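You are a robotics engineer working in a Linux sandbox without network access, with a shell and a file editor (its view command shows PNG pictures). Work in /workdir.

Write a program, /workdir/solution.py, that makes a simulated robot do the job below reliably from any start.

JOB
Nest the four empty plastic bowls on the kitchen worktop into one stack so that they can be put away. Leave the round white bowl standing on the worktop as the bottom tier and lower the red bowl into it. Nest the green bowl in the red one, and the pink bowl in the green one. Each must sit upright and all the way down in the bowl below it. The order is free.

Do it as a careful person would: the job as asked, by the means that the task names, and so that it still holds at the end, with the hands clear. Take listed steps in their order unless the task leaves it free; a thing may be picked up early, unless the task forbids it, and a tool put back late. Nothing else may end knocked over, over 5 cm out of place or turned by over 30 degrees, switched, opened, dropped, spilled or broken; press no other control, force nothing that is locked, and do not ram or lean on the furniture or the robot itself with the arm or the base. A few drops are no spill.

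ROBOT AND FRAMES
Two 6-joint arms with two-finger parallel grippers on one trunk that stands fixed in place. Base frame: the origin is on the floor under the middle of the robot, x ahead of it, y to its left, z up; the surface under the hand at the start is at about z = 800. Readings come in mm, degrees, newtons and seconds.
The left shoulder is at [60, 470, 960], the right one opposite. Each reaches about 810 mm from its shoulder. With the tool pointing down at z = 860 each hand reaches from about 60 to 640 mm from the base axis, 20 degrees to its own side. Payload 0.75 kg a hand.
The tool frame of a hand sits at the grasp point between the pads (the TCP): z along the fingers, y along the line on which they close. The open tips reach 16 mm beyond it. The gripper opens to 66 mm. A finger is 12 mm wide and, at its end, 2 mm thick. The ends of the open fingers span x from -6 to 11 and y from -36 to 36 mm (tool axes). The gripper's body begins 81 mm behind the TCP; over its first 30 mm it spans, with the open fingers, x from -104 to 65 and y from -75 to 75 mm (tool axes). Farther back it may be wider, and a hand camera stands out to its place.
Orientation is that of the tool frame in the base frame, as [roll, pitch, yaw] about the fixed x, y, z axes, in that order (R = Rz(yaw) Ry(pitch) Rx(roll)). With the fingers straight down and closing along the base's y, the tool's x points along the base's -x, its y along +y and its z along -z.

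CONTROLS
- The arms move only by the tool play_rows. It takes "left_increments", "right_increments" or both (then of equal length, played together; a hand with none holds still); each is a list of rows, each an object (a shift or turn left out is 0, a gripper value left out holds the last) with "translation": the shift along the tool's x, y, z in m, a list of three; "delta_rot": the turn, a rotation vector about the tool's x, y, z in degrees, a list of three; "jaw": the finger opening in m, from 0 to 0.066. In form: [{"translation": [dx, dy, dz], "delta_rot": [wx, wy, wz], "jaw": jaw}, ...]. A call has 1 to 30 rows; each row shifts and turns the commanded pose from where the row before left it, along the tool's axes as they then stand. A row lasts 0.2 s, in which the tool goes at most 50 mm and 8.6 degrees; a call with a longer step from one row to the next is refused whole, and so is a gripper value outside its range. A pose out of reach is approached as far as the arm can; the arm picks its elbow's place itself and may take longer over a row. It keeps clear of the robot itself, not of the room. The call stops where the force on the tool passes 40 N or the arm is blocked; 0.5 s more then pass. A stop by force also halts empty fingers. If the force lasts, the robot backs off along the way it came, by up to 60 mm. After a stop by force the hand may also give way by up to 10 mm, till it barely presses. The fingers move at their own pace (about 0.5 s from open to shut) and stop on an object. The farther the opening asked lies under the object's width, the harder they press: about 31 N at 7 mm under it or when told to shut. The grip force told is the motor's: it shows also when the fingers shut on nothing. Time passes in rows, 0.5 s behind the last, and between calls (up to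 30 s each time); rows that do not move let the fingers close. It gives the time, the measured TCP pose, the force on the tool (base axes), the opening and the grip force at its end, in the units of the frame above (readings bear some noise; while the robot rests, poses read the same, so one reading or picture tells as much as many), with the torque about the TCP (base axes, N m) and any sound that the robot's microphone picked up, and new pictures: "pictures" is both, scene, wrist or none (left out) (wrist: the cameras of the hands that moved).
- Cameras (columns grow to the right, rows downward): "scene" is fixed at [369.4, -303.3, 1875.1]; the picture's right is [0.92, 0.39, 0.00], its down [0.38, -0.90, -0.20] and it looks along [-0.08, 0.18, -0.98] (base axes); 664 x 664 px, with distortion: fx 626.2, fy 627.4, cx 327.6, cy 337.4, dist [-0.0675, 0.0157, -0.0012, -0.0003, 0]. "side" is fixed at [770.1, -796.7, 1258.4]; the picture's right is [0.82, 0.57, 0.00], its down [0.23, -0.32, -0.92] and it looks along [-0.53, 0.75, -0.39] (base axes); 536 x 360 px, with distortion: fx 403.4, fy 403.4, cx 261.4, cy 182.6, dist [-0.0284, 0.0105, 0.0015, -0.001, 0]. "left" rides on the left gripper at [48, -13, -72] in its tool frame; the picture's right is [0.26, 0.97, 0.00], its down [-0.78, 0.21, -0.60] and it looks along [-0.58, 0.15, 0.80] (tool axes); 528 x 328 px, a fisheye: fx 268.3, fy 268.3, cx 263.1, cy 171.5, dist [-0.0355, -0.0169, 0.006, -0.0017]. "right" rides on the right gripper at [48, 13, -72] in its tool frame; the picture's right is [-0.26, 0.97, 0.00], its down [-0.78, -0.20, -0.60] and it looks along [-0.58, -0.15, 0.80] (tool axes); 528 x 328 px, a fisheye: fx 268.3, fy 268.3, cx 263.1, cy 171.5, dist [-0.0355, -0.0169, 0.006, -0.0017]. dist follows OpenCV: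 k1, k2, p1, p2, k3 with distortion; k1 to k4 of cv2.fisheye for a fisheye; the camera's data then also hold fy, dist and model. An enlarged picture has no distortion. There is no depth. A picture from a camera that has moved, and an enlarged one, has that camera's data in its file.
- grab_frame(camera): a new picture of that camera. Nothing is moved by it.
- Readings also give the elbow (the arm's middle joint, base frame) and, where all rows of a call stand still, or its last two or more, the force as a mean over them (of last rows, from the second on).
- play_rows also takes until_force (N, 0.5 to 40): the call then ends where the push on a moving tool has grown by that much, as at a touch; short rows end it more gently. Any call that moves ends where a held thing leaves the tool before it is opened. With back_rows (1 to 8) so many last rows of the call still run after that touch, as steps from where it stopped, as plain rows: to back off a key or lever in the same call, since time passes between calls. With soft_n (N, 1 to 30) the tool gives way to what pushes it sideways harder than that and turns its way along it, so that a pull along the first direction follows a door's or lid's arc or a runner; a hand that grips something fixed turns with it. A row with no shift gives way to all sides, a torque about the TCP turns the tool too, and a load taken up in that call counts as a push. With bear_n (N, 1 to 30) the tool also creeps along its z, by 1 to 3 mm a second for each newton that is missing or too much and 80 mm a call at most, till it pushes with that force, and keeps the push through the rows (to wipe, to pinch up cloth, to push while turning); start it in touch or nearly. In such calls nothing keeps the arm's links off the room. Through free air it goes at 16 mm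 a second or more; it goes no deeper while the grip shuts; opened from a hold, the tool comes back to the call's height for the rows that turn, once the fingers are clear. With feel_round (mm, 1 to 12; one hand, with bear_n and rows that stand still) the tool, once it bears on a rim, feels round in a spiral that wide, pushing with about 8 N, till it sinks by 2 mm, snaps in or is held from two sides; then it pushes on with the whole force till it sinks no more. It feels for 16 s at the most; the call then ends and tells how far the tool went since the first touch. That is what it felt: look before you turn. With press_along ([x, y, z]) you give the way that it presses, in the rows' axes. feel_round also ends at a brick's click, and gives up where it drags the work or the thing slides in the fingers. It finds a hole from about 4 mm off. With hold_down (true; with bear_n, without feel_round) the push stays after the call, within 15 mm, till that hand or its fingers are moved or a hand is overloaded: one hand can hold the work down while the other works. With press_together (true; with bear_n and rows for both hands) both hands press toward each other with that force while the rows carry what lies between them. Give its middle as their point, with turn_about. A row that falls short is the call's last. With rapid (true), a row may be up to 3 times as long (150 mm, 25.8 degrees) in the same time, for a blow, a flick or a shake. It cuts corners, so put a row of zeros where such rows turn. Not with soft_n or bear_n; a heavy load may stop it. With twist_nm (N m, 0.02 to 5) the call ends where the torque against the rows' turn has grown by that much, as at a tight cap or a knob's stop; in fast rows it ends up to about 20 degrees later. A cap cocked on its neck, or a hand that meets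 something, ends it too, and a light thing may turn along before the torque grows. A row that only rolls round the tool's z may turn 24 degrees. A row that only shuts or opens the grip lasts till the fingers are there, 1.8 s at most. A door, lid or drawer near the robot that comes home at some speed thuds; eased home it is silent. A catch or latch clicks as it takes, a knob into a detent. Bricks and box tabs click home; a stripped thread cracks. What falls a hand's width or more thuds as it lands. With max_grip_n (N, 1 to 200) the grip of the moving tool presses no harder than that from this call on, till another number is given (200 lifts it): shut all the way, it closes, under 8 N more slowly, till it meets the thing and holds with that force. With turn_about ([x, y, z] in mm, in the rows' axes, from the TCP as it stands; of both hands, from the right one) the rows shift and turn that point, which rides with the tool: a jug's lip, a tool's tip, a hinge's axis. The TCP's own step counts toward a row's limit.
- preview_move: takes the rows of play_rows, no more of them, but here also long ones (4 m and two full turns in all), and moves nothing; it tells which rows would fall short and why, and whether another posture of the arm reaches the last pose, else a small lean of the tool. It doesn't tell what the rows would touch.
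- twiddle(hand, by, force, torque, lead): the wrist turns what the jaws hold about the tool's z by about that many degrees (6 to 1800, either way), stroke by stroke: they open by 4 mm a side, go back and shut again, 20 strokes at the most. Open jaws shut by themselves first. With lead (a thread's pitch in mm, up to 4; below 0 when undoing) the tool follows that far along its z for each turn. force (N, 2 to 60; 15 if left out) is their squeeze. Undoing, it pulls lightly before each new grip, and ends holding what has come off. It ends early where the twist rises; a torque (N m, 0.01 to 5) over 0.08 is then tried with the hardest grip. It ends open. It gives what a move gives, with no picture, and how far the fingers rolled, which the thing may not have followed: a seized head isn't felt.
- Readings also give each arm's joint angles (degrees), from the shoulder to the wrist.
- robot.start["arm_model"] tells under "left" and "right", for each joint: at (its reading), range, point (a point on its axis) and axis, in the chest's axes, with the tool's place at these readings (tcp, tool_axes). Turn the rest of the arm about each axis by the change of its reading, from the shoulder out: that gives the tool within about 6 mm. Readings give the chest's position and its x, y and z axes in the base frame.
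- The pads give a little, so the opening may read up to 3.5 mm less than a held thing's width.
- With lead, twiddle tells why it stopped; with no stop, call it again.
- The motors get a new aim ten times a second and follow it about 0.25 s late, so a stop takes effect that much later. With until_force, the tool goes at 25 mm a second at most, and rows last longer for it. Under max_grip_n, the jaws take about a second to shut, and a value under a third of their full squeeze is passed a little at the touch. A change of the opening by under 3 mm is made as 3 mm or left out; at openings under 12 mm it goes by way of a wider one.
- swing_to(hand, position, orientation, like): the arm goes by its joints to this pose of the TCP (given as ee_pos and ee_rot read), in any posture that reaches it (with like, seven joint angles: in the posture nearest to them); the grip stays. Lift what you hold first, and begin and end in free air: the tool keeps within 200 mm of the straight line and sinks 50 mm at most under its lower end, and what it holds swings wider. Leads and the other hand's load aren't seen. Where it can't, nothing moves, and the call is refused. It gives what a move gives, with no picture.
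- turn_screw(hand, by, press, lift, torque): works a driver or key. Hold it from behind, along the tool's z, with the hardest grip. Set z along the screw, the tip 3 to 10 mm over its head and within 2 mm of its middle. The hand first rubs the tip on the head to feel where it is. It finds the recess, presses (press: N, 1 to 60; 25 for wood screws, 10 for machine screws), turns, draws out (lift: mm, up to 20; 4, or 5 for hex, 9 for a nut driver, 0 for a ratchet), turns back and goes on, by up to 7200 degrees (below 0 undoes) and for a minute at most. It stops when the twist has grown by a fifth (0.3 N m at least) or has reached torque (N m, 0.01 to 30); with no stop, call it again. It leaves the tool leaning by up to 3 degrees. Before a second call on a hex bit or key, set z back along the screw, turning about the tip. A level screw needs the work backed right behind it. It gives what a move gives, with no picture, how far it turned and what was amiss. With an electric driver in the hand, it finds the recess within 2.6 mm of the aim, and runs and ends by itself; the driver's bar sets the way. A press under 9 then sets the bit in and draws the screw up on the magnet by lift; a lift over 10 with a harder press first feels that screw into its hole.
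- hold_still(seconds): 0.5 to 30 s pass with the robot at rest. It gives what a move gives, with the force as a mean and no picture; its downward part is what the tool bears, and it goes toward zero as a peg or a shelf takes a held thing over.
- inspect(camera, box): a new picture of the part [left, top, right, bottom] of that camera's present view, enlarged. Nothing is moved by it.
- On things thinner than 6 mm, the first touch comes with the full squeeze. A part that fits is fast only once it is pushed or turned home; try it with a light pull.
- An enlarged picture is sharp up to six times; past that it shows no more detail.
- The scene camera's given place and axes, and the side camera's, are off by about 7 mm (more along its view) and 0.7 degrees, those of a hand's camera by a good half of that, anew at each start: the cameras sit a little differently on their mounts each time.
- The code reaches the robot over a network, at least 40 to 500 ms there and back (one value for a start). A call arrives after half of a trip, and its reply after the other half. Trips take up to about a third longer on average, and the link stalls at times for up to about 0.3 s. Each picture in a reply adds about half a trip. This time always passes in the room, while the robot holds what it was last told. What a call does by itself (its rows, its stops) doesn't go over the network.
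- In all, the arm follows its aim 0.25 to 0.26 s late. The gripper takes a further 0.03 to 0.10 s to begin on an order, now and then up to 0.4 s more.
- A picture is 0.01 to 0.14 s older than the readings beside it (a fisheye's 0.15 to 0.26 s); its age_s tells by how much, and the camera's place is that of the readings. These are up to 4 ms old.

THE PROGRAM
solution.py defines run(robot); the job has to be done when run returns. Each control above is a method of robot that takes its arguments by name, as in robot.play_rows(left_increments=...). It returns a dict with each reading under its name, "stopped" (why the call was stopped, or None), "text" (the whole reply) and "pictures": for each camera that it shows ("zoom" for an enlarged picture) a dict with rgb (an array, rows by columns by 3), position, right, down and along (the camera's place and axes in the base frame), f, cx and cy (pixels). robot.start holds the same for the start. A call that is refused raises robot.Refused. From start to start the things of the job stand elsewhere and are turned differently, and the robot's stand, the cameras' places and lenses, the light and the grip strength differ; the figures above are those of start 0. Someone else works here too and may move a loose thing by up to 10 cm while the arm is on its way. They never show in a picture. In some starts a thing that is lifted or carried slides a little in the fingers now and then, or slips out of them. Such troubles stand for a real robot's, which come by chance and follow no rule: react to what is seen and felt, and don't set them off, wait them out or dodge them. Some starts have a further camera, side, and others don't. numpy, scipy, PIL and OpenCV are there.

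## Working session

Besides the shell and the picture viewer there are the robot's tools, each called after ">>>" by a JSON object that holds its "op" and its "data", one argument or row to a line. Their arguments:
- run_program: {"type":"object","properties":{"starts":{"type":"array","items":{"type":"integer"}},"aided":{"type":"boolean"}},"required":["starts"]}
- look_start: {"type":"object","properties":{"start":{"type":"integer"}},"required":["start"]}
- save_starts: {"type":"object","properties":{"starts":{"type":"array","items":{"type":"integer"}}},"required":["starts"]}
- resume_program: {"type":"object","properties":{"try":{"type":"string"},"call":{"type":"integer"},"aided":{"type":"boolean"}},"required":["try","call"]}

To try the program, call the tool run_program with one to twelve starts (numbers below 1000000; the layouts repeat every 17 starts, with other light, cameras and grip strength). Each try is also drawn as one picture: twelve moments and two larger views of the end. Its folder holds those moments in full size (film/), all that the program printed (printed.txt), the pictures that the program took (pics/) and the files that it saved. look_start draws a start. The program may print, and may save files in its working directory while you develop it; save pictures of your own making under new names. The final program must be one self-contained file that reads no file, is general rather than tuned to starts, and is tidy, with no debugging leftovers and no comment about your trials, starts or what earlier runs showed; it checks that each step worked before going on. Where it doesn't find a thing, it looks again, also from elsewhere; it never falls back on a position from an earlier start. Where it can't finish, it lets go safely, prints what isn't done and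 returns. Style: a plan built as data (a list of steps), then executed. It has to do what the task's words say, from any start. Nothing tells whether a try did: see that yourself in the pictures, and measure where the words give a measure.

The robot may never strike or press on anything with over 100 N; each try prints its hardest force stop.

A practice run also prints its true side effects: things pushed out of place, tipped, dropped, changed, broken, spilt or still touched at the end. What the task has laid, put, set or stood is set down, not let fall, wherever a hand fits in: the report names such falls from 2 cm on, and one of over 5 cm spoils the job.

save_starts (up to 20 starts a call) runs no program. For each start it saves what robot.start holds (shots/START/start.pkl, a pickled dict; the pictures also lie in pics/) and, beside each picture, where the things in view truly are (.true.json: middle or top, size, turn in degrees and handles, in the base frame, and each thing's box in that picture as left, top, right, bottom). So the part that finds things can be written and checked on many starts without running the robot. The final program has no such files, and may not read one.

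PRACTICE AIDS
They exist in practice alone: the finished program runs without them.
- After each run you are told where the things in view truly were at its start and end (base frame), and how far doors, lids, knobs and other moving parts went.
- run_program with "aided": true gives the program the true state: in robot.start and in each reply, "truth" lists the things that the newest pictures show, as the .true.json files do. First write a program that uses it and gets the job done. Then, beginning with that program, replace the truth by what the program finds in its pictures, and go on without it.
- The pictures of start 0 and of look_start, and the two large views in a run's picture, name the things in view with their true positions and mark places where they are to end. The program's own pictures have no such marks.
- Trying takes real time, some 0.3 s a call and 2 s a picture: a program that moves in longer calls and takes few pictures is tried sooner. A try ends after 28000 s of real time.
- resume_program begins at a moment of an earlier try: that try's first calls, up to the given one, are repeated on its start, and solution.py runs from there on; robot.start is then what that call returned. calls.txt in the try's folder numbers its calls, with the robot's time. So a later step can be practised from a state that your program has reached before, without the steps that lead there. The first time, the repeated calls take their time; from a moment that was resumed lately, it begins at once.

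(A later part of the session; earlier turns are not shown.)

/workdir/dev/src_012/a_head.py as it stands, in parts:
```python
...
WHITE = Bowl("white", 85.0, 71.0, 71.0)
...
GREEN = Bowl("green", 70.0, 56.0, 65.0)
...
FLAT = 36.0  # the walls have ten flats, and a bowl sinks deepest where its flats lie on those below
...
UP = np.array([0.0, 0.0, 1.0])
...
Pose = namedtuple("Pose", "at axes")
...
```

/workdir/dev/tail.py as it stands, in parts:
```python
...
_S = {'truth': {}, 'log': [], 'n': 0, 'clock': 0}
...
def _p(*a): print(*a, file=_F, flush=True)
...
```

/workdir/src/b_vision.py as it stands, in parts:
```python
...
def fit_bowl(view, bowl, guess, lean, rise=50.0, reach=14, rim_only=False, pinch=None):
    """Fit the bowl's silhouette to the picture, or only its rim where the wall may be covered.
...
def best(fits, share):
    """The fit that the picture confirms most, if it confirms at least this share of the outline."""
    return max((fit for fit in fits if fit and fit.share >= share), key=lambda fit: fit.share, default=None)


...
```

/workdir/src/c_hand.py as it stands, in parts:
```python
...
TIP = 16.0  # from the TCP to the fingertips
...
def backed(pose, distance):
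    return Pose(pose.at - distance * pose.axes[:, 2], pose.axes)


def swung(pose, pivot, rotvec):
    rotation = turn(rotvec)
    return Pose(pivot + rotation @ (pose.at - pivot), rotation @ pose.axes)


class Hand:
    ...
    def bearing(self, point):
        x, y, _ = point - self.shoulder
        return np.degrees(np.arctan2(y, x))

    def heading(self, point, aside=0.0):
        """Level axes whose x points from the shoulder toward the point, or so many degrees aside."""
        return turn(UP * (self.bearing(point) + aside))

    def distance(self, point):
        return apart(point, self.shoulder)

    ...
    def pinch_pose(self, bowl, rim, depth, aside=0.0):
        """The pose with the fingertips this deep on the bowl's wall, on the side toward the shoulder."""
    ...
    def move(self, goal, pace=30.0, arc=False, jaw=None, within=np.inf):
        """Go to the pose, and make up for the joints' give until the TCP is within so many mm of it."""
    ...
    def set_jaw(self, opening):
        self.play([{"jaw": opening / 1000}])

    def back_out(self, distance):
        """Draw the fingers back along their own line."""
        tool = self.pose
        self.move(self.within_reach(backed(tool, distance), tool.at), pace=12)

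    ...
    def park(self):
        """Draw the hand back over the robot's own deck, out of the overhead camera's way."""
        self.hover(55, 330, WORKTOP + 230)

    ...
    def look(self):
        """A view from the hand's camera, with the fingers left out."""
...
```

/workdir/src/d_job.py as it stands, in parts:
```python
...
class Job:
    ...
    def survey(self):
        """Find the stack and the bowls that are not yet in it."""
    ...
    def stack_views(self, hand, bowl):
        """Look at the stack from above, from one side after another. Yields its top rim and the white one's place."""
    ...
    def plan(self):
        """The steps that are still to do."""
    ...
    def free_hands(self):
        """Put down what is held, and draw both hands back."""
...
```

```bash
cd /workdir && cp solution.py dev/clean_018.py && cat dev/build.sh dev/tail.py dev/rel.py dev/corn.py && grep -n "trace(" src/*.py && bash dev/build.sh
```

```text
#!/bin/bash
cd /workdir; cat src/a_head.py src/b_vision.py src/c_hand.py src/d_job.py dev/tail.py > solution.py; python3 -m py_compile solution.py


# ---- development only
import pickle, traceback
np.set_printoptions(precision=1, suppress=True, linewidth=220)
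_BY = {150: 'red', 170: 'white', 140: 'green', 144: 'pink'}
_H = {b.name: b.height for b in BOWLS}
_S = {'truth': {}, 'log': [], 'n': 0, 'clock': 0}
class _Spy:
    def __init__(s, r): s.r = r; s.start = r.start; s.Refused = r.Refused; _see(r.start)
    def __getattr__(s, name):
        def call(**kw):
            r = getattr(s.r, name)(**kw); _S['n'] += 1; _see(r)
            if r.get('stopped'): _p('   STOPPED', _S['n'], r['stopped'])
            for k in r:
                if 'sound' in k or 'heard' in k or 'short' in k: _p('   NOTE', _S['n'], k, r[k])
            return r
        return call
def _see(r):
    _S['clock'] = r.get('clock', _S['clock'])
    for t in r.get('truth', []):
        if 'bowl' in t['name'] and int(t.get('size', [0])[0]) in _BY:
            n = _BY[int(t['size'][0])]
            _S['truth'][n] = (np.array(t['centre']) + UP * (_H[n] / 2 - .25), t['tilt'], t['yaw'])

_F = open('trace.txt', 'w')
def _p(*a): print(*a, file=_F, flush=True)
def trace(tag, *a, hand=None, **kw):
    if tag == 'picture':
        a[0].picture = a[1]; return
    if tag == 'moved':
        h, g = a; r = h.reading; H = h.heading(g.at)
        _p(f"      mv {_S['n']} {h.side[0]} miss {(h.pose.at - g.at) @ H} q3 {r[h.side + '_joint angles'][3]} F {np.array(r[h.side + '_ft_force']) @ H} w {h.opening}"); return
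    T = dict(_S['truth']); out = f"[{_S['n']:3d} {_S['clock']:5.1f}] {tag:8s}"
    if hand is not None and len(a) > 1 and isinstance(a[0], Bowl):
        b, f = a[:2]
        out += f" {hand.side[0]} {b.name:5s}"
        if f is None: out += ' None'
        else:
            t = hand.pose
            out += f" sh {f.share:.2f}/{f.seen:.2f} at {f.at} n {np.degrees(f.normal[:2])}"
            if b.name in T: out += f" err {f.at - T[b.name][0]} tilt {T[b.name][1]}"
            if 'depth' in kw: out += f" depth {kw['depth']:.1f} tool {(f.at - t.at) @ t.axes} {np.degrees(f.normal @ t.axes)[:2]} w {hand.opening}"
            if 'held' in kw:
                hb, hr = kw['held']; out += f" rel {hr.at - f.at}"
                if hb.name in T and b.name in T: out += f" true {T[hb.name][0] - T[b.name][0]}"
        ok, enc = cv2.imencode('.png', hand.picture['rgb'])
        _S['log'].append(dict(tag=tag, n=_S['n'], side=hand.side, bowl=b.name, fit=f and tuple(f), tool=tuple(hand.pose), mount=tuple(hand.mount), stated=tuple(hand.stated_mount),
                              skew=hand.skew, opening=hand.opening, picture=dict(hand.picture, rgb=enc), truth=T, q=hand.reading[hand.side + '_joint angles'],
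                              held=kw.get('held') and (kw['held'][0].name, tuple(kw['held'][1]))))
    else:
        out += ' ' + ' '.join(str(x) for x in a)
        if tag in ('release', 'opened', 'out', 'survey', 'SETBACK', 'shut', 'lifted', 'JUMP') and T:
            if tag != 'survey' and _S.get('robot'): _S['robot'].grab_frame(camera='scene') if _S.get('peek') else 0
            T = _S['truth']
            out += ' | ' + ' '.join(f"{k[0]}{v[0].round().astype(int)}t{v[1]}y{v[2]:.0f}" for k, v in T.items())
    _p(out)
_run = run
def run(robot):
    _S['robot'] = spy = _Spy(robot)
    try:
        _run(spy)
    except Exception:
        print(traceback.format_exc())
    finally:
        pickle.dump(_S['log'], open('log.pkl', 'wb'))
import sys,glob,re
import numpy as np
for r in sys.argv[2:]:
  for d in sorted(glob.glob(f'/workdir/runs/{r}_start*'),key=lambda d:int(d.split('start')[1])):
    L=open(d+'/trace.txt').read().split('\n'); cur=None
    def st(l): return {k:(np.array(list(map(int,p.split()))),int(t),int(y)) for k,p,t,y in re.findall(r'(\w)\[([-\d ]+)\]t(\d+)y(-?\d+)',l)}
    for i,l in enumerate(L):
        if 'STEP' in l: cur=l.split()[-4:-1]
        m=re.search(r'\] held .*depth ([-0-9.]+).* w ([0-9.]+)',l)
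        if m: dep,w=float(m[1]),float(m[2])
        if '] release' in l and cur[0]=='nest' and cur[2]==sys.argv[1] and '|' in l:
            a=st(l); o=st(L[i+1]); e=st([x for x in L[i:] if '] out' in x][0]); k=cur[2][0]; lo={'r':'w','g':'r','p':'g'}[k]
            sh=np.array([60,470 if cur[1]=='left' else -470]); u=a['w'][0][:2]-sh; u=u/np.linalg.norm(u); off=(a[k][0]-a[lo][0])[:2]
            print(d.split('/')[-1].ljust(12),cur[1][0],f'dep {dep:4.0f} w {w} h {a[k][0][2]-{"r":863,"g":864,"p":878}[k]:3d} rad {off@u:4.0f} tan {u[0]*off[1]-u[1]*off[0]:4.0f} t{a[k][1]} mis {(a[k][2]-a[lo][2]+18)%36-18:3d} | open z{o[k][0][2]} t{o[k][1]} lo t{o[lo][1]} | end z{e[k][0][2]} t{e[k][1]} mis {(e[k][2]-e[lo][2]+18)%36-18:3d}')
import sys,glob,re
import numpy as np
rows=[]
wrap=lambda a:(a+18)%36-18
for r in sys.argv[1:]:
  for d in sorted(glob.glob(f'/workdir/runs/{r}_start*'),key=lambda d:int(d.split('start')[1])):
    L=open(d+'/trace.txt').read().split('\n'); cur=None
    def st(l): return {k:(np.array(list(map(int,p.split()))),int(t),int(y)) for k,p,t,y in re.findall(r'(\w)\[([-\d ]+)\]t(\d+)y(-?\d+)',l)}
    for i,l in enumerate(L):
        if 'STEP' in l: cur=l.split()[-4:-1]
        m=re.search(r'\] held .*depth ([-0-9.]+) tool \[(.*?)\] \[(.*?)\] w ([0-9.]+)',l)
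        if m: dep,w=float(m[1]),float(m[4]); tool=np.array(m[2].split(),float); nx=float(m[3].split()[0])
        m=re.search(r'\] aside +(\S+) (\S+)',l)
        if m: aside,corner=float(m[1]),float(m[2])
        if '] release' in l and cur[0]=='nest' and '|' in l:
            a=st(l); e=st([x for x in L[i:] if '] out' in x][0]); k=cur[2][0]
            sh=np.array([60,470 if cur[1]=='left' else -470]); u=a['w'][0][:2]-sh; b=np.degrees(np.arctan2(u[1],u[0]))
            tw=np.degrees(np.arctan2((tool[0]-3)*(1 if cur[1]=='left' else -1),62))
            rows.append((k,cur[1][0],d.split('/')[-1],w,tw,corner,wrap(a[k][2]-b-aside),wrap(a[k][2]-b-aside-corner),wrap(e[k][2]-a[k][2]),wrap(a[k][2]-a['w'][2]),wrap(e[k][2]-e['w'][2])))
for k in 'rgp':
    R=[r for r in rows if r[0]==k]
    for h in 'rl':
        F=[r for r in R if r[3]<=2.7 and r[1]==h]
        if F: print(k,h,'flat err',[int(round(r[7])) for r in F])
    print(k,'corner (hand w twist true-yaw-rel err):',' '.join(f'({r[1]} {r[3]} {r[4]:.0f} {r[6]:.0f} {r[7]:.0f})' for r in sorted(R,key=lambda r:r[4]) if r[3]>2.7))
print('red vs white before->after',[(int(r[9]),int(r[10])) for r in sorted(rows,key=lambda r:r[9]) if r[0]=='r'])
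src/c_hand.py:182:                trace('moved', self, goal)
src/c_hand.py:216:        trace('picture', self, picture)
src/c_hand.py:239:        trace('held', self.bowl, fit, hand=self, depth=fit and 31 - (fit.at - pads.at) @ fit.normal / (tool.axes[:, 2] @ fit.normal))
src/d_job.py:34:    trace('found', hand and hand.side, bowl.name, fit and (fit.at, round(fit.share, 2)))
src/d_job.py:88:        trace('survey', self.top.name)
src/d_job.py:95:        trace('refind', fit)
src/d_job.py:103:        trace('sight', bowl, fit, hand=hand)
src/d_job.py:117:            trace('base', lower, fit, hand=hand, held=(hand.bowl, hand.held))
src/d_job.py:132:            trace('view', aside, fit and round(fit.share, 2), white and round(white.share, 2))
src/d_job.py:137:                trace('after', bowl, fit, hand=hand)
src/d_job.py:138:                trace('after', WHITE, white, hand=hand, held=(bowl, Rim(fit.at, fit.normal)))
src/d_job.py:189:        trace('before shut', (pose.at - hand.pose.at) @ pose.axes)
src/d_job.py:193:        trace('shut', hand.opening)
src/d_job.py:207:            trace('lifted')
src/d_job.py:211:        trace('release')
src/d_job.py:214:        trace('opened')
src/d_job.py:216:        trace('out')
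src/d_job.py:239:                trace('JUMP', apart(rim.at, expected.at))
src/d_job.py:251:        trace('side', aside)
src/d_job.py:262:        trace('free', free_wall, aside)
src/d_job.py:270:        trace('sight', bowl, fit, hand=hand)
src/d_job.py:288:            trace('aside', aside, hand.corner())
src/d_job.py:308:                trace('JUMP', moved)
src/d_job.py:316:        trace('gap', gap, hand.held.at - seat_in(white, bowl))
src/d_job.py:341:            trace('verdict', bool(verdicts[-1]), round(proud, 1), round(angle(rim.normal, UP), 1))
src/d_job.py:377:                    trace('STEP', action.__name__, hand.side, bowl.name, details[0] if details else None)
src/d_job.py:380:                trace('SETBACK', setback)
```

>>> {"op": "run_program", "data": {
  "starts": [208,210,207],
  "aided": true
}}

```text
start 208: the program ran to its end; ended at 138 s after 96 calls; force stops 0; side effects: none; picture: runs/019_start208/film.png
truly, at the start (base frame, mm): soup bowl middle [521.0, -333.0, 830.0], turned -89.0 degrees; soup bowl middle [536.0, -150.0, 836.0], turned -84.0 degrees; dessert bowl middle [496.0, 51.0, 828.0], turned 117.0 degrees; coconut bowl middle [501.0, 293.0, 831.0], turned -117.0 degrees
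truly, at the end (base frame, mm): soup bowl middle [533.0, -153.0, 834.0], turned -52.0 degrees; soup bowl middle [532.0, -153.0, 836.0], turned -86.0 degrees; dessert bowl middle [533.0, -153.0, 836.0], turned 89.0 degrees; coconut bowl middle [533.0, -153.0, 848.0], turned -163.0 degrees
The four bowls are nested.

start 210: the program ran to its end; ended at 118 s after 80 calls; force stops 0; side effects: none; picture: runs/019_start210/film.png
truly, at the start (base frame, mm): soup bowl middle [428.0, -360.0, 830.0], turned -21.0 degrees; soup bowl middle [405.0, -100.0, 836.0], turned -90.0 degrees; dessert bowl middle [399.0, 127.0, 828.0], turned 81.0 degrees; coconut bowl middle [398.0, 381.0, 831.0], turned -117.0 degrees; steel fork middle [725.0, -100.0, 889.0], turned -178.0 degrees
truly, at the end (base frame, mm): soup bowl middle [407.0, -96.0, 834.0], turned 19.0 degrees; soup bowl middle [406.0, -98.0, 836.0], turned -90.0 degrees; dessert bowl middle [407.0, -96.0, 836.0], turned 54.0 degrees; coconut bowl middle [407.0, -96.0, 848.0], turned -162.0 degrees
truly, parts that move: bike handlebar turns from -60 (shut) to 60 (open) degrees: -42 at the start, -42 to -42 on the way, -42 at the end
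The four bowls are nested.

start 207: the program ran to its end; ended at 137 s after 93 calls; force stops 0; side effects: none; picture: runs/019_start207/film.png
truly, at the start (base frame, mm): soup bowl middle [500.0, -401.0, 830.0], turned -83.0 degrees; soup bowl middle [587.0, -120.0, 836.0], turned -103.0 degrees; dessert bowl middle [450.0, 80.0, 828.0], turned -90.0 degrees; coconut bowl middle [446.0, 316.0, 831.0], turned -179.0 degrees
truly, at the end (base frame, mm): soup bowl middle [579.0, -124.0, 834.0], turned -62.0 degrees; soup bowl middle [580.0, -123.0, 836.0], turned -102.0 degrees; dessert bowl middle [579.0, -124.0, 836.0], turned -133.0 degrees; coconut bowl middle [579.0, -124.0, 848.0], turned 119.0 degrees
truly, parts that move: bike handlebar turns from -60 (shut) to 60 (open) degrees: -42 at the start, -42 to -42 on the way, -42 at the end
The four bowls are nested.
```

```bash
cd /workdir && python3 - <<'EOF'
from PIL import Image
names=['019','026','028','033','041','045','049','051','053','058','061','066']
ims=[Image.open(f'runs/018_start208/pics/{n}_right.png') for n in names]
W,H=ims[0].size
out=Image.new('RGB',(3*W,4*H))
for i,im in enumerate(ims): out.paste(im,((i%3)*W,(i//3)*H))
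out.save('/tmp/m208.png')
EOF
python3 dev/corn.py 012 013 017 019 2>&1 | cut -c1-1500; ls runs | cut -d_ -f1 | sort | uniq -c | tr '\n' ' '
```

```text
r r flat err [0, 2, 2, 2, -1, 4, 2, -1, 1, 1, 2, -1, 4, 2, 2, 4, -1, -3, 0, 2, -2, 0, 2, 2, 0, 0, -1]
r corner (hand w twist true-yaw-rel err): (r 3.5 -12 -13 4) (r 3.2 -11 -15 1) (r 3.8 -5 -15 -7) (r 4.2 2 3 0) (r 3.5 6 6 -4) (r 3.4 8 11 -1)
g r flat err [1, 1, 3, 2, 1, -1, 1, 2, 2, 2, -2, 0, 2, -4, -2, 1, 1, 6, 1, -1, -5]
g l flat err [-1, -1, -3]
g corner (hand w twist true-yaw-rel err): (r 3.4 -7 -14 -3) (r 3.5 -7 -14 -3) (r 3.9 -7 -9 1) (r 3.8 -6 -10 0) (r 3.8 -5 -7 0) (r 4.0 -4 -6 0) (r 4.2 -4 -7 -2) (r 3.8 -3 -5 0) (r 4.2 -3 -4 1) (r 4.0 -3 -4 0) (l 3.8 -2 -3 1) (r 4.2 -2 -2 0) (r 4.1 -1 -2 0) (r 4.0 4 5 -2)
p r flat err [0, 2, -1, -1, -1, 0, -1, -1, -1, 3, -2, -15, 1, 3, 1, 0, -5, -17, 0, 3, 2, -1, 1, -1, 2, 0, 0]
p l flat err [1, 0, -2, -1, 2, 0, -2, -1, 0, -3, -3, 0, 0, 1, -1, -3]
p corner (hand w twist true-yaw-rel err): (r 2.8 -8 -14 -1) (r 3.0 -8 -14 -1) (r 3.2 -7 -15 -3) (r 3.2 -7 -10 1) (r 3.1 -6 -12 -2) (r 3.8 -4 -9 -3) (r 4.2 -3 -5 0) (r 4.2 -3 -7 -3) (r 4.0 -3 -5 -1) (r 3.9 -3 -4 -1) (r 4.2 -2 -4 -1) (r 4.3 -0 2 3) (r 4.2 -0 0 1) (l 4.2 1 0 -1) (l 4.2 2 1 -1) (l 4.2 2 2 -1) (l 4.0 4 5 -1) (r 3.4 7 14 3) (r 3.8 8 8 -5)
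red vs white before->after [(-15, -2), (-9, 0), (-8, -4), (-1, 3), (1, 0), (2, -1), (2, -2), (2, -1), (2, 0), (2, 0), (3, 2), (4, -1), (5, 6), (6, 5), (6, 0), (7, 5), (8, 3), (9, 1), (9, -1), (10, 4), (10, -1), (10, 4), (11, 2), (11, 1), (11, 3), (11, -2), (11, 5), (12, 2), (13, 7), (13, 7), (13, 9), (13, 8), (14, 1)]
      1 002       1 003       1 006       6 007       6 008      12 009       1 010      12 011      12 012      12 013      12 014      12 015      12 016      10 017      12 018       3 019 
```

View /tmp/m208.png

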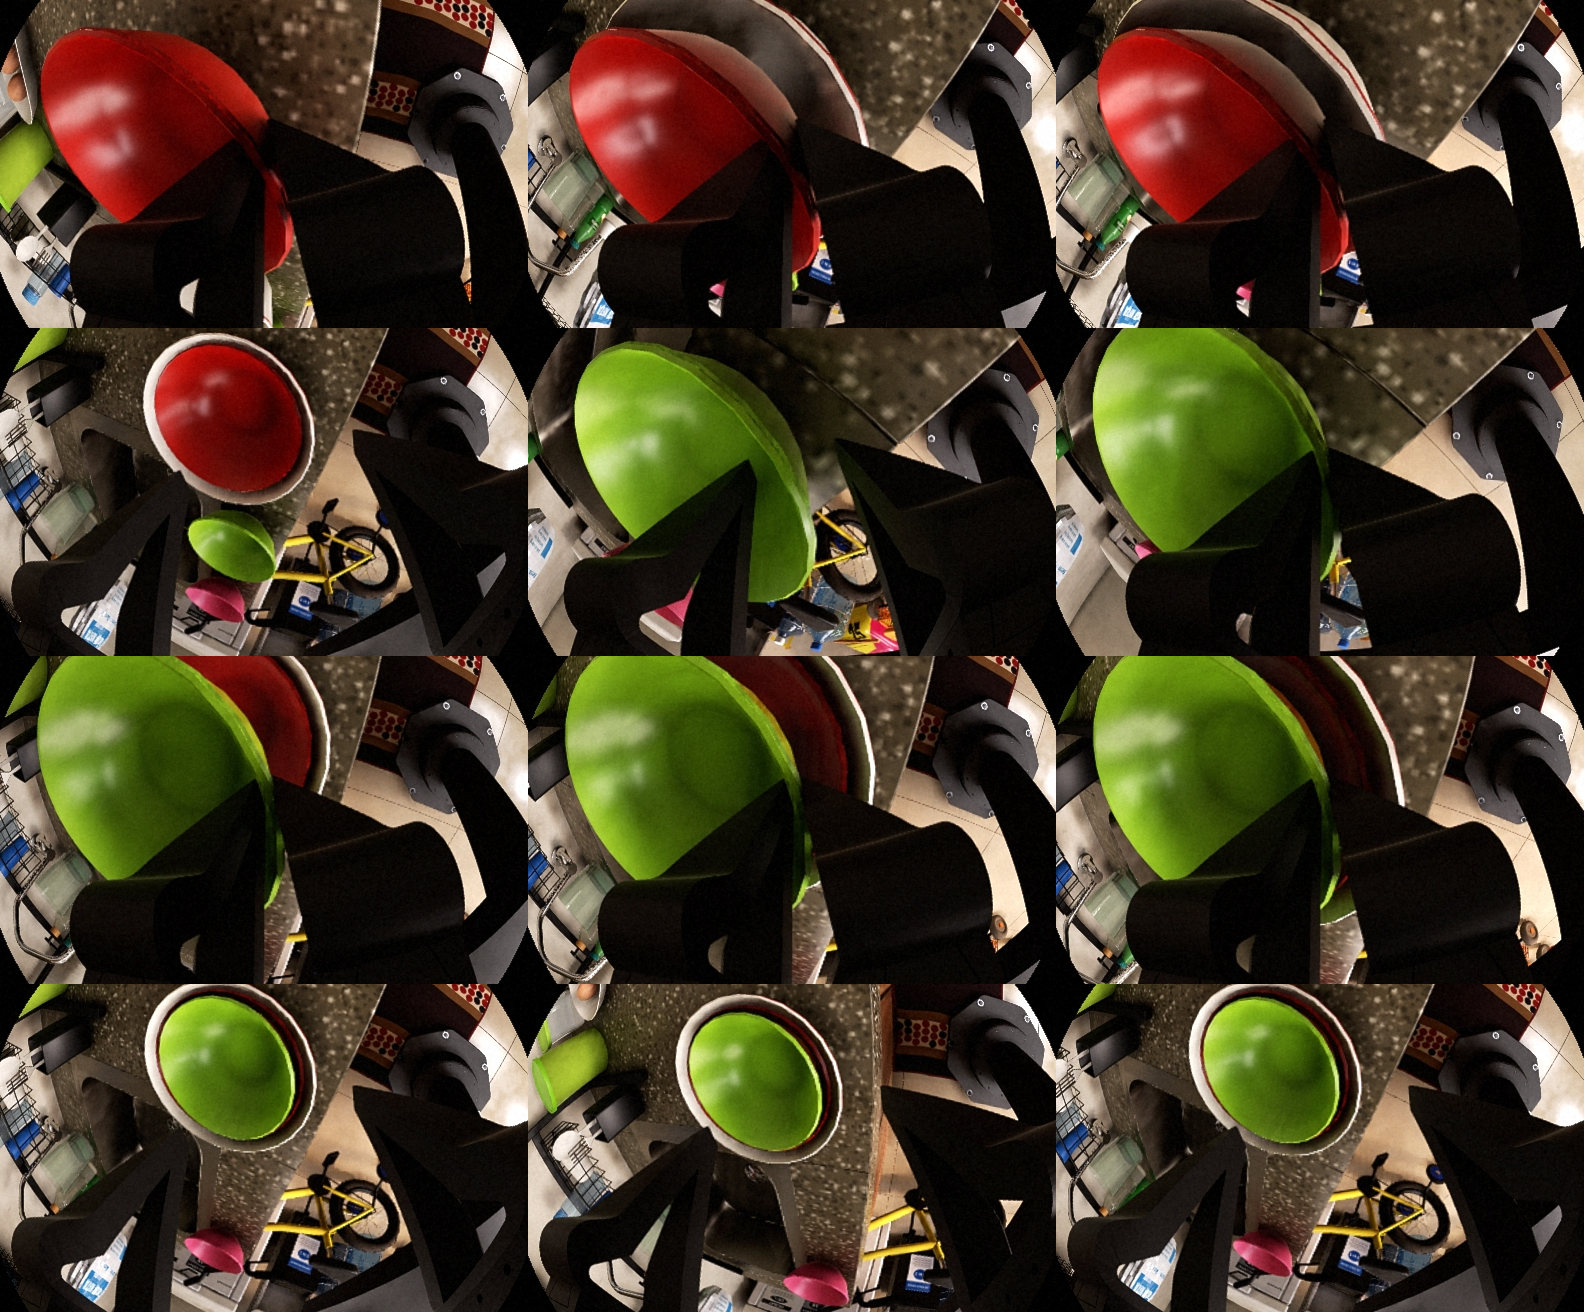

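```bash
cd /workdir && python3 dev/rel.py green 009 011 012 013 017 019 2>&1 | awk '{print}' | sed 's/  */ /g' | awk '{for(i=1;i<=NF;i++) if($i=="mis"){m=$(i+1); break}; a=m<0?-m:m; print a, $0}' | sort -n | tail -32; echo; python3 dev/rel.py red 019; python3 dev/rel.py green 019; cat dev/faults2.py | head -60
```

```text
  File "/workdir/dev/rel.py", line 5, in <module>
  L=open(d+'/trace.txt').read().split('\n'); cur=None
  ~~~~^^^^^^^^^^^^^^^^
 FileNotFoundError: [Errno 2] No such file or directory: '/workdir/runs/009_start0/trace.txt'
 Traceback (most recent call last):

019_start207 r dep   27 w 2.2 h  24 rad   -2 tan    2 t1 mis  11 | open z871 t3 lo t1 | end z863 t0 mis   5
019_start208 r dep   26 w 2.2 h  22 rad   -1 tan    3 t1 mis  -9 | open z874 t8 lo t2 | end z863 t0 mis   0
019_start210 r dep   26 w 3.5 h  25 rad   -1 tan    1 t3 mis  -1 | open z865 t4 lo t0 | end z863 t0 mis   3
019_start207 r dep   27 w 3.9 h  21 rad    0 tan    2 t2 mis   6 | open z870 t5 lo t1 | end z864 t0 mis   0
019_start208 r dep   30 w 3.5 h  23 rad   -0 tan    1 t0 mis  -9 | open z875 t3 lo t2 | end z864 t0 mis  -3
019_start210 r dep   20 w 2.1 h  23 rad   -1 tan    6 t2 mis  -5 | open z864 t0 lo t0 | end z864 t0 mis  -3

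# forced slip-outs
_done = set()
def _k(job): return int(abs(job.robot.start['right_ee_pos'][0]) * 10)
_measure, _carry = Hand.measure_grip, Job.carry
def _drop(hand):
    _done.add(1); trace('DROP', hand.bowl.name, hand.held.at)
    hand.set_jaw(14); hand.set_jaw(0)
def measure(self, view):
    k = int(abs(self.robot.start['right_ee_pos'][0]) * 10)
    self.count = getattr(self, 'count', Counter()); self.count[self.bowl] += 1
    ok = _measure(self, view)
    if not _done and self.bowl is (RED, GREEN, PINK)[k % 3] and self.count[self.bowl] == 1 + (k // 3) % 2:
        _drop(self)
    return ok
Hand.measure_grip = measure
```

```bash
cd /workdir && python3 - <<'EOF'
from PIL import Image
im=Image.open('runs/018_start208/film.png').crop((150,740,420,830)).resize((1350,450),Image.LANCZOS)
im.save('/tmp/goal.png')
EOF
cat runs/018_start208/film/*.json 2>/dev/null | head -5; ls runs/018_start208/film | head -20; ls shots | head -5; ls shots/$(ls shots | head -1)/ shots/$(ls shots | head -1)/pics
```

```text
00_0s.png
01_16s.png
02_32s.png
03_43s.png
04_56s.png
05_67s.png
06_85s.png
07_91s.png
08_105s.png
09_117s.png
10_138s.png
11_141s.png
0
1
10
11
12
shots/0/:
pics
start.pkl

shots/0/pics:
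000_left.json
000_left.png
000_left.true.json
000_right.json
000_right.png
000_right.true.json
000_scene.json
000_scene.png
000_scene.true.json
000_side.json
000_side.png
000_side.true.json
```

```bash
cd /workdir && python3 dev/rel.py green 011 012 013 017 019 2>&1 | sed 's/  */ /g' | awk '{for(i=1;i<=NF;i++) if($i=="mis"){m=$(i+1); break}; a=m<0?-m:m; print a, $0}' | sort -n | tail -30; echo;  python3 dev/rel.py red 011 012 013 017 019 2>&1 | sed 's/  */ /g' | awk '{for(i=1;i<=NF;i++) if($i=="mis"){m=$(i+1); break}; a=m<0?-m:m; print a, $0}' | sort -n | tail -24
```

```text
4 012_start16 r dep 26 w 2.3 h 25 rad -3 tan -0 t2 mis 4 | open z866 t2 lo t0 | end z864 t0 mis 4
4 013_start35 r dep 27 w 2.2 h 23 rad -1 tan -1 t1 mis 4 | open z868 t4 lo t2 | end z864 t0 mis 4
4 017_start52 r dep 27 w 2.2 h 21 rad -0 tan -3 t1 mis 4 | open z868 t4 lo t1 | end z864 t0 mis 3
5 012_start18 r dep 27 w 2.3 h 23 rad -1 tan -1 t1 mis 5 | open z867 t2 lo t1 | end z864 t0 mis 4
5 013_start18 r dep 27 w 2.3 h 23 rad -1 tan -1 t1 mis 5 | open z867 t3 lo t1 | end z864 t0 mis 4
5 017_start45 r dep 27 w 2.0 h 23 rad -2 tan -2 t0 mis 5 | open z869 t8 lo t2 | end z864 t0 mis 3
5 019_start210 r dep 20 w 2.1 h 23 rad -1 tan 6 t2 mis -5 | open z864 t0 lo t0 | end z864 t0 mis -3
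6 012_start20 r dep 27 w 3.8 h 21 rad 1 tan 1 t2 mis 6 | open z869 t4 lo t1 | end z864 t0 mis 0
6 012_start25 l dep 26 w 2.2 h 24 rad 1 tan -3 t1 mis 6 | open z867 t5 lo t0 | end z864 t0 mis 0
6 013_start37 r dep 29 w 4.0 h 20 rad -1 tan -0 t1 mis 6 | open z875 t1 lo t4 | end z864 t0 mis 1
6 019_start207 r dep 27 w 3.9 h 21 rad 0 tan 2 t2 mis 6 | open z870 t5 lo t1 | end z864 t0 mis 0
7 013_start22 r dep 26 w 2.0 h 24 rad -4 tan -1 t1 mis 7 | open z867 t4 lo t1 | end z864 t0 mis 4
8 011_start3 r dep 29 w 3.4 h 22 rad 0 tan -1 t1 mis 8 | open z873 t3 lo t2 | end z864 t0 mis 2
8 011_start4 r dep 29 w 3.1 h 23 rad 0 tan -1 t0 mis -8 | open z872 t4 lo t1 | end z864 t0 mis 0
8 012_start22 r dep 20 w 2.0 h 22 rad -2 tan -2 t2 mis 8 | open z866 t3 lo t0 | end z864 t0 mis 6
8 017_start46 r dep 27 w 4.2 h 23 rad 0 tan -1 t1 mis -8 | open z872 t1 lo t1 | end z864 t0 mis -1
9 012_start31 r dep 25 w 2.2 h 20 rad -0 tan -1 t0 mis 9 | open z871 t2 lo t1 | end z864 t0 mis 4
9 017_start50 r dep 26 w 2.2 h 23 rad -1 tan 2 t1 mis 9 | open z868 t1 lo t0 | end z864 t0 mis 4
9 017_start51 r dep 26 w 2.0 h 26 rad -4 tan 1 t2 mis 9 | open z868 t3 lo t0 | end z868 t5 mis 8
9 019_start208 r dep 30 w 3.5 h 23 rad -0 tan 1 t0 mis -9 | open z875 t3 lo t2 | end z864 t0 mis -3
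10 011_start1 r dep 26 w 2.2 h 25 rad -2 tan 1 t0 mis 10 | open z869 t3 lo t0 | end z864 t0 mis 3
11 011_start39 r dep 26 w 2.4 h 26 rad -2 tan -1 t0 mis 11 | open z869 t2 lo t1 | end z864 t0 mis 2
11 011_start5 r dep 29 w 2.3 h 23 rad 1 tan 0 t1 mis 11 | open z872 t3 lo t0 | end z864 t0 mis 5
11 017_start54 r dep 10 w 2.3 h 11 rad -1 tan -4 t0 mis 11 | open z870 t3 lo t3 | end z865 t0 mis 9
12 011_start14 r dep 30 w 2.4 h 21 rad -1 tan -4 t2 mis 12 | open z872 t5 lo t2 | end z864 t0 mis 4
12 013_start20 r dep 31 w 3.8 h 20 rad -1 tan -1 t1 mis 12 | open z878 t2 lo t3 | end z864 t0 mis 4
14 012_start38 r dep 28 w 3.4 h 24 rad 1 tan -1 t1 mis -14 | open z874 t0 lo t1 | end z871 t9 mis -12
16 013_start40 l dep 26 w 2.2 h 21 rad 0 tan -7 t0 mis 16 | open z871 t2 lo t1 | end z870 t4 mis 16
17 012_start38 r dep 12 w 2.2 h 12 rad 4 tan 2 t1 mis -17 | open z871 t2 lo t2 | end z868 t1 mis -16
17 017_start48 r dep 26 w 2.3 h 24 rad -1 tan -1 t1 mis -17 | open z872 t1 lo t2 | end z869 t4 mis -16

9 012_start16 r dep 33 w 2.3 h 19 rad 6 tan 3 t2 mis 9 | open z881 t4 lo t5 | end z863 t0 mis 1
9 012_start25 r dep 29 w 3.2 h 19 rad 0 tan 1 t1 mis 9 | open z877 t1 lo t4 | end z863 t0 mis -1
9 019_start208 r dep 26 w 2.2 h 22 rad -1 tan 3 t1 mis -9 | open z874 t8 lo t2 | end z863 t0 mis 0
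10 011_start3 r dep 30 w 2.2 h 23 rad -1 tan -1 t1 mis 10 | open z873 t5 lo t1 | end z863 t0 mis 2
10 012_start20 r dep 13 w 2.3 h 14 rad 0 tan -1 t1 mis 10 | open z869 t6 lo t2 | end z863 t0 mis 4
10 013_start20 r dep 29 w 2.3 h 23 rad 1 tan -1 t1 mis 10 | open z873 t7 lo t2 | end z863 t0 mis -1
10 013_start37 r dep 30 w 2.2 h 21 rad 0 tan 0 t1 mis 10 | open z874 t7 lo t3 | end z863 t0 mis 4
11 012_start22 r dep 30 w 2.3 h 22 rad 1 tan 0 t1 mis 11 | open z877 t2 lo t3 | end z863 t0 mis 2
11 013_start22 r dep 30 w 2.3 h 21 rad 1 tan 0 t1 mis 11 | open z878 t2 lo t3 | end z863 t0 mis 1
11 013_start25 r dep 24 w 3.5 h 23 rad 1 tan 1 t2 mis 11 | open z875 t1 lo t0 | end z863 t0 mis 3
11 017_start54 r dep 31 w 2.3 h 21 rad 2 tan -0 t2 mis 11 | open z876 t3 lo t3 | end z863 t0 mis -2
11 019_start207 r dep 27 w 2.2 h 24 rad -2 tan 2 t1 mis 11 | open z871 t3 lo t1 | end z863 t0 mis 5
12 011_start14 r dep 25 w 2.2 h 22 rad 1 tan -0 t0 mis 12 | open z875 t3 lo t2 | end z863 t0 mis 4
12 011_start39 r dep 29 w 3.1 h 19 rad 0 tan -3 t1 mis 12 | open z877 t4 lo t2 | end z863 t0 mis 3
12 011_start5 r dep 29 w 2.2 h 23 rad 1 tan 2 t1 mis 12 | open z876 t1 lo t2 | end z863 t0 mis 1
12 012_start31 r dep 25 w 2.2 h 22 rad -1 tan 1 t1 mis 12 | open z875 t0 lo t2 | end z863 t0 mis 2
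13 011_start1 r dep 29 w 2.2 h 22 rad 1 tan 1 t1 mis 13 | open z875 t1 lo t1 | end z863 t0 mis 4
13 012_start18 r dep 28 w 2.3 h 21 rad 1 tan -1 t1 mis 13 | open z874 t3 lo t2 | end z863 t0 mis 7
13 013_start18 r dep 26 w 2.3 h 23 rad -1 tan 1 t1 mis 13 | open z872 t2 lo t1 | end z863 t0 mis 7
13 013_start35 r dep 29 w 2.2 h 21 rad 0 tan 1 t0 mis 13 | open z876 t2 lo t2 | end z863 t0 mis 9
13 017_start52 r dep 22 w 2.2 h 22 rad 0 tan 3 t1 mis 13 | open z870 t3 lo t0 | end z863 t0 mis 8
14 013_start40 r dep 30 w 3.8 h 22 rad 2 tan -1 t1 mis 14 | open z880 t3 lo t3 | end z863 t0 mis 1
15 012_start38 r dep 25 w 3.4 h 23 rad -2 tan 1 t3 mis -15 | open z877 t2 lo t2 | end z863 t0 mis -2
16 011_start4 r dep 32 w 3.8 h 24 rad 2 tan -2 t1 mis 16 | open z879 t2 lo t2 | end z863 t1 mis -13
```

View /tmp/goal.png

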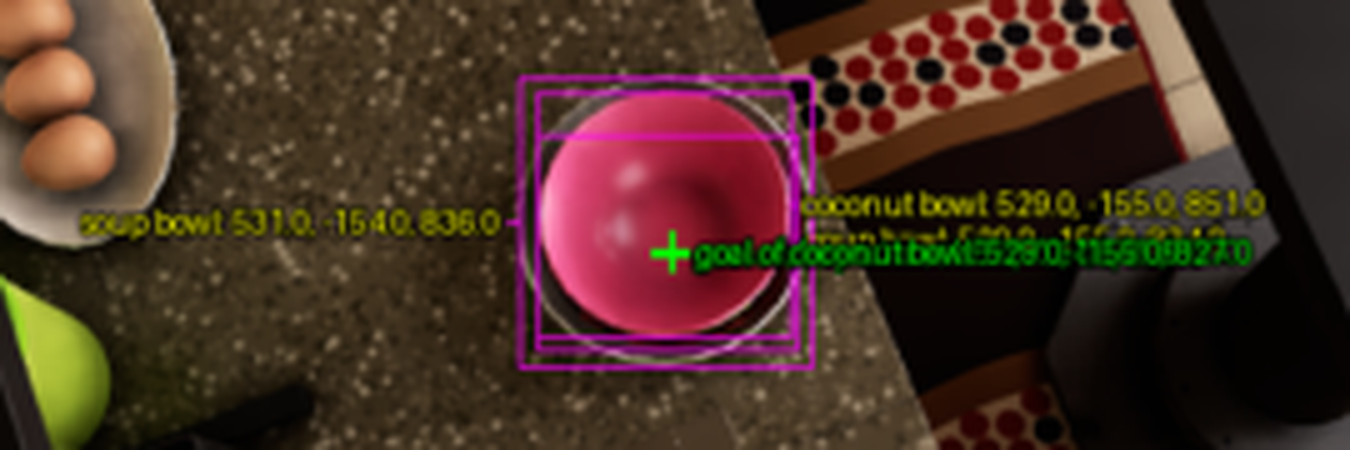

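```bash
cd /workdir && cat > dev/exp_high.py <<'EOF'


# ---- experiment: green released half a flat off, then a recovery
def _state(tag):
    T = _S['truth']; w, r, g = T['white'], T['red'], T['green']
    line = f"{tag:10s} g z{g[0][2]:.0f} t{g[1]} mis {(g[2]-r[2]+18)%36-18:.0f} yaw {g[2]:.0f} | r z{r[0][2]:.0f} t{r[1]} mis {(r[2]-w[2]+18)%36-18:.0f} | w {w[0][:2]} t{w[1]} yaw {w[2]:.0f}"
    _p(line); print(line)
    return g[0][2] < 865.5

def wipe(job, hand, bowl, way):
    rim, white = next(job.stack_views(hand, bowl))
    aside = (job.corners + FLAT / 2 - hand.bearing(rim.at) + FLAT / 2) % FLAT - FLAT / 2
    def pad(depth, beyond, turned):
        pose = hand.pinch_pose(bowl, rim, depth, aside)
        pose = Pose(pose.at - hand.inward * pose.axes[:, 1] * (22 + 1 + beyond), pose.axes)
        return swung(pose, rim.at, UP * turned)
    hand.move(pad(-15, -6, 0), pace=15, jaw=44, within=3)
    rim = best([fit_bowl(hand.look(), bowl, rim, lean=2, rise=3, reach=10, rim_only=True)], 0.2) or rim
    hand.move(pad(22, -5, 0), pace=8, within=2)
    hand.move(pad(22, 2, 0), pace=4); _state('touch')
    hand.move(pad(10, 6, 10 * way), pace=4); _state('half')
    hand.move(pad(-2, 9, 20 * way), pace=4); _state('off')
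    hand.back_out(48)

def nip(job, hand, bowl, way):
    rim, white = next(job.stack_views(hand, bowl))
    aside = (job.corners + FLAT / 2 - hand.bearing(rim.at) + FLAT / 2) % FLAT - FLAT / 2
    def tips(depth):
        pose = hand.pinch_pose(bowl, rim, 0, aside)
        edge = backed(pose, -TIP).at
        return backed(swung(pose, edge, 18 * hand.heading(rim.at, aside)[:, 1]), -depth)
    hand.move(tips(-15), pace=15, jaw=16, within=3)
    rim = best([fit_bowl(hand.look(), bowl, rim, lean=2, rise=3, reach=10, rim_only=True)], 0.2) or rim
    hand.move(tips(-4), pace=5, within=1.5)
    caught = 0
    for depth in np.arange(-1, 9, 1.5):
        hand.move(tips(depth), pace=4, jaw=16)
        miss = (hand.pose.at - tips(depth).at) @ hand.pose.axes
        hand.set_jaw(0)
        print('  nip', depth, miss, hand.opening)
        caught += hand.opening > 1
        if caught == 2:
            break
        hand.set_jaw(16)
    _state('nipped')
    tool = hand.pose
    up = Pose(tool.at + 8 * UP, tool.axes)
    hand.move(up, pace=4); _state('up'); print('  w', hand.opening)
    hand.move(swung(up, rim.at, UP * 18 * way), pace=4); _state('turned'); print('  w', hand.opening)
    hand.set_jaw(12); _state('opened')
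    hand.back_out(48)

def _run(robot):
    job = Job(robot)
    job.free_hands(); job.survey()
    for action, hand, bowl, details in job.plan():
        if bowl is GREEN and action == job.nest:
            T = _S['truth']
            job.corners = T['red'][2] + FLAT / 2
        if bowl is GREEN and action == job.check:
            break
        action(hand, bowl, *details)
    hand.look()
    if _state('released'):
        return
    if min(job.hands, key=lambda h: h.distance(job.places[WHITE])) is not hand:
        hand.park(); hand = min(job.hands, key=lambda h: h.distance(job.places[WHITE]))
    k = int(abs(robot.start['right_ee_pos'][0]) * 10) % 2
    for method in ((wipe, nip), (nip, wipe))[k]:
        print(method.__name__)
        method(job, hand, GREEN, 1)
        hand.look()
        if _state('AFTER'):
            return
EOF
cat src/a_head.py src/b_vision.py src/c_hand.py src/d_job.py dev/tail.py dev/exp_high.py > solution.py && python3 -m py_compile solution.py && echo ok
```

```text
ok
```

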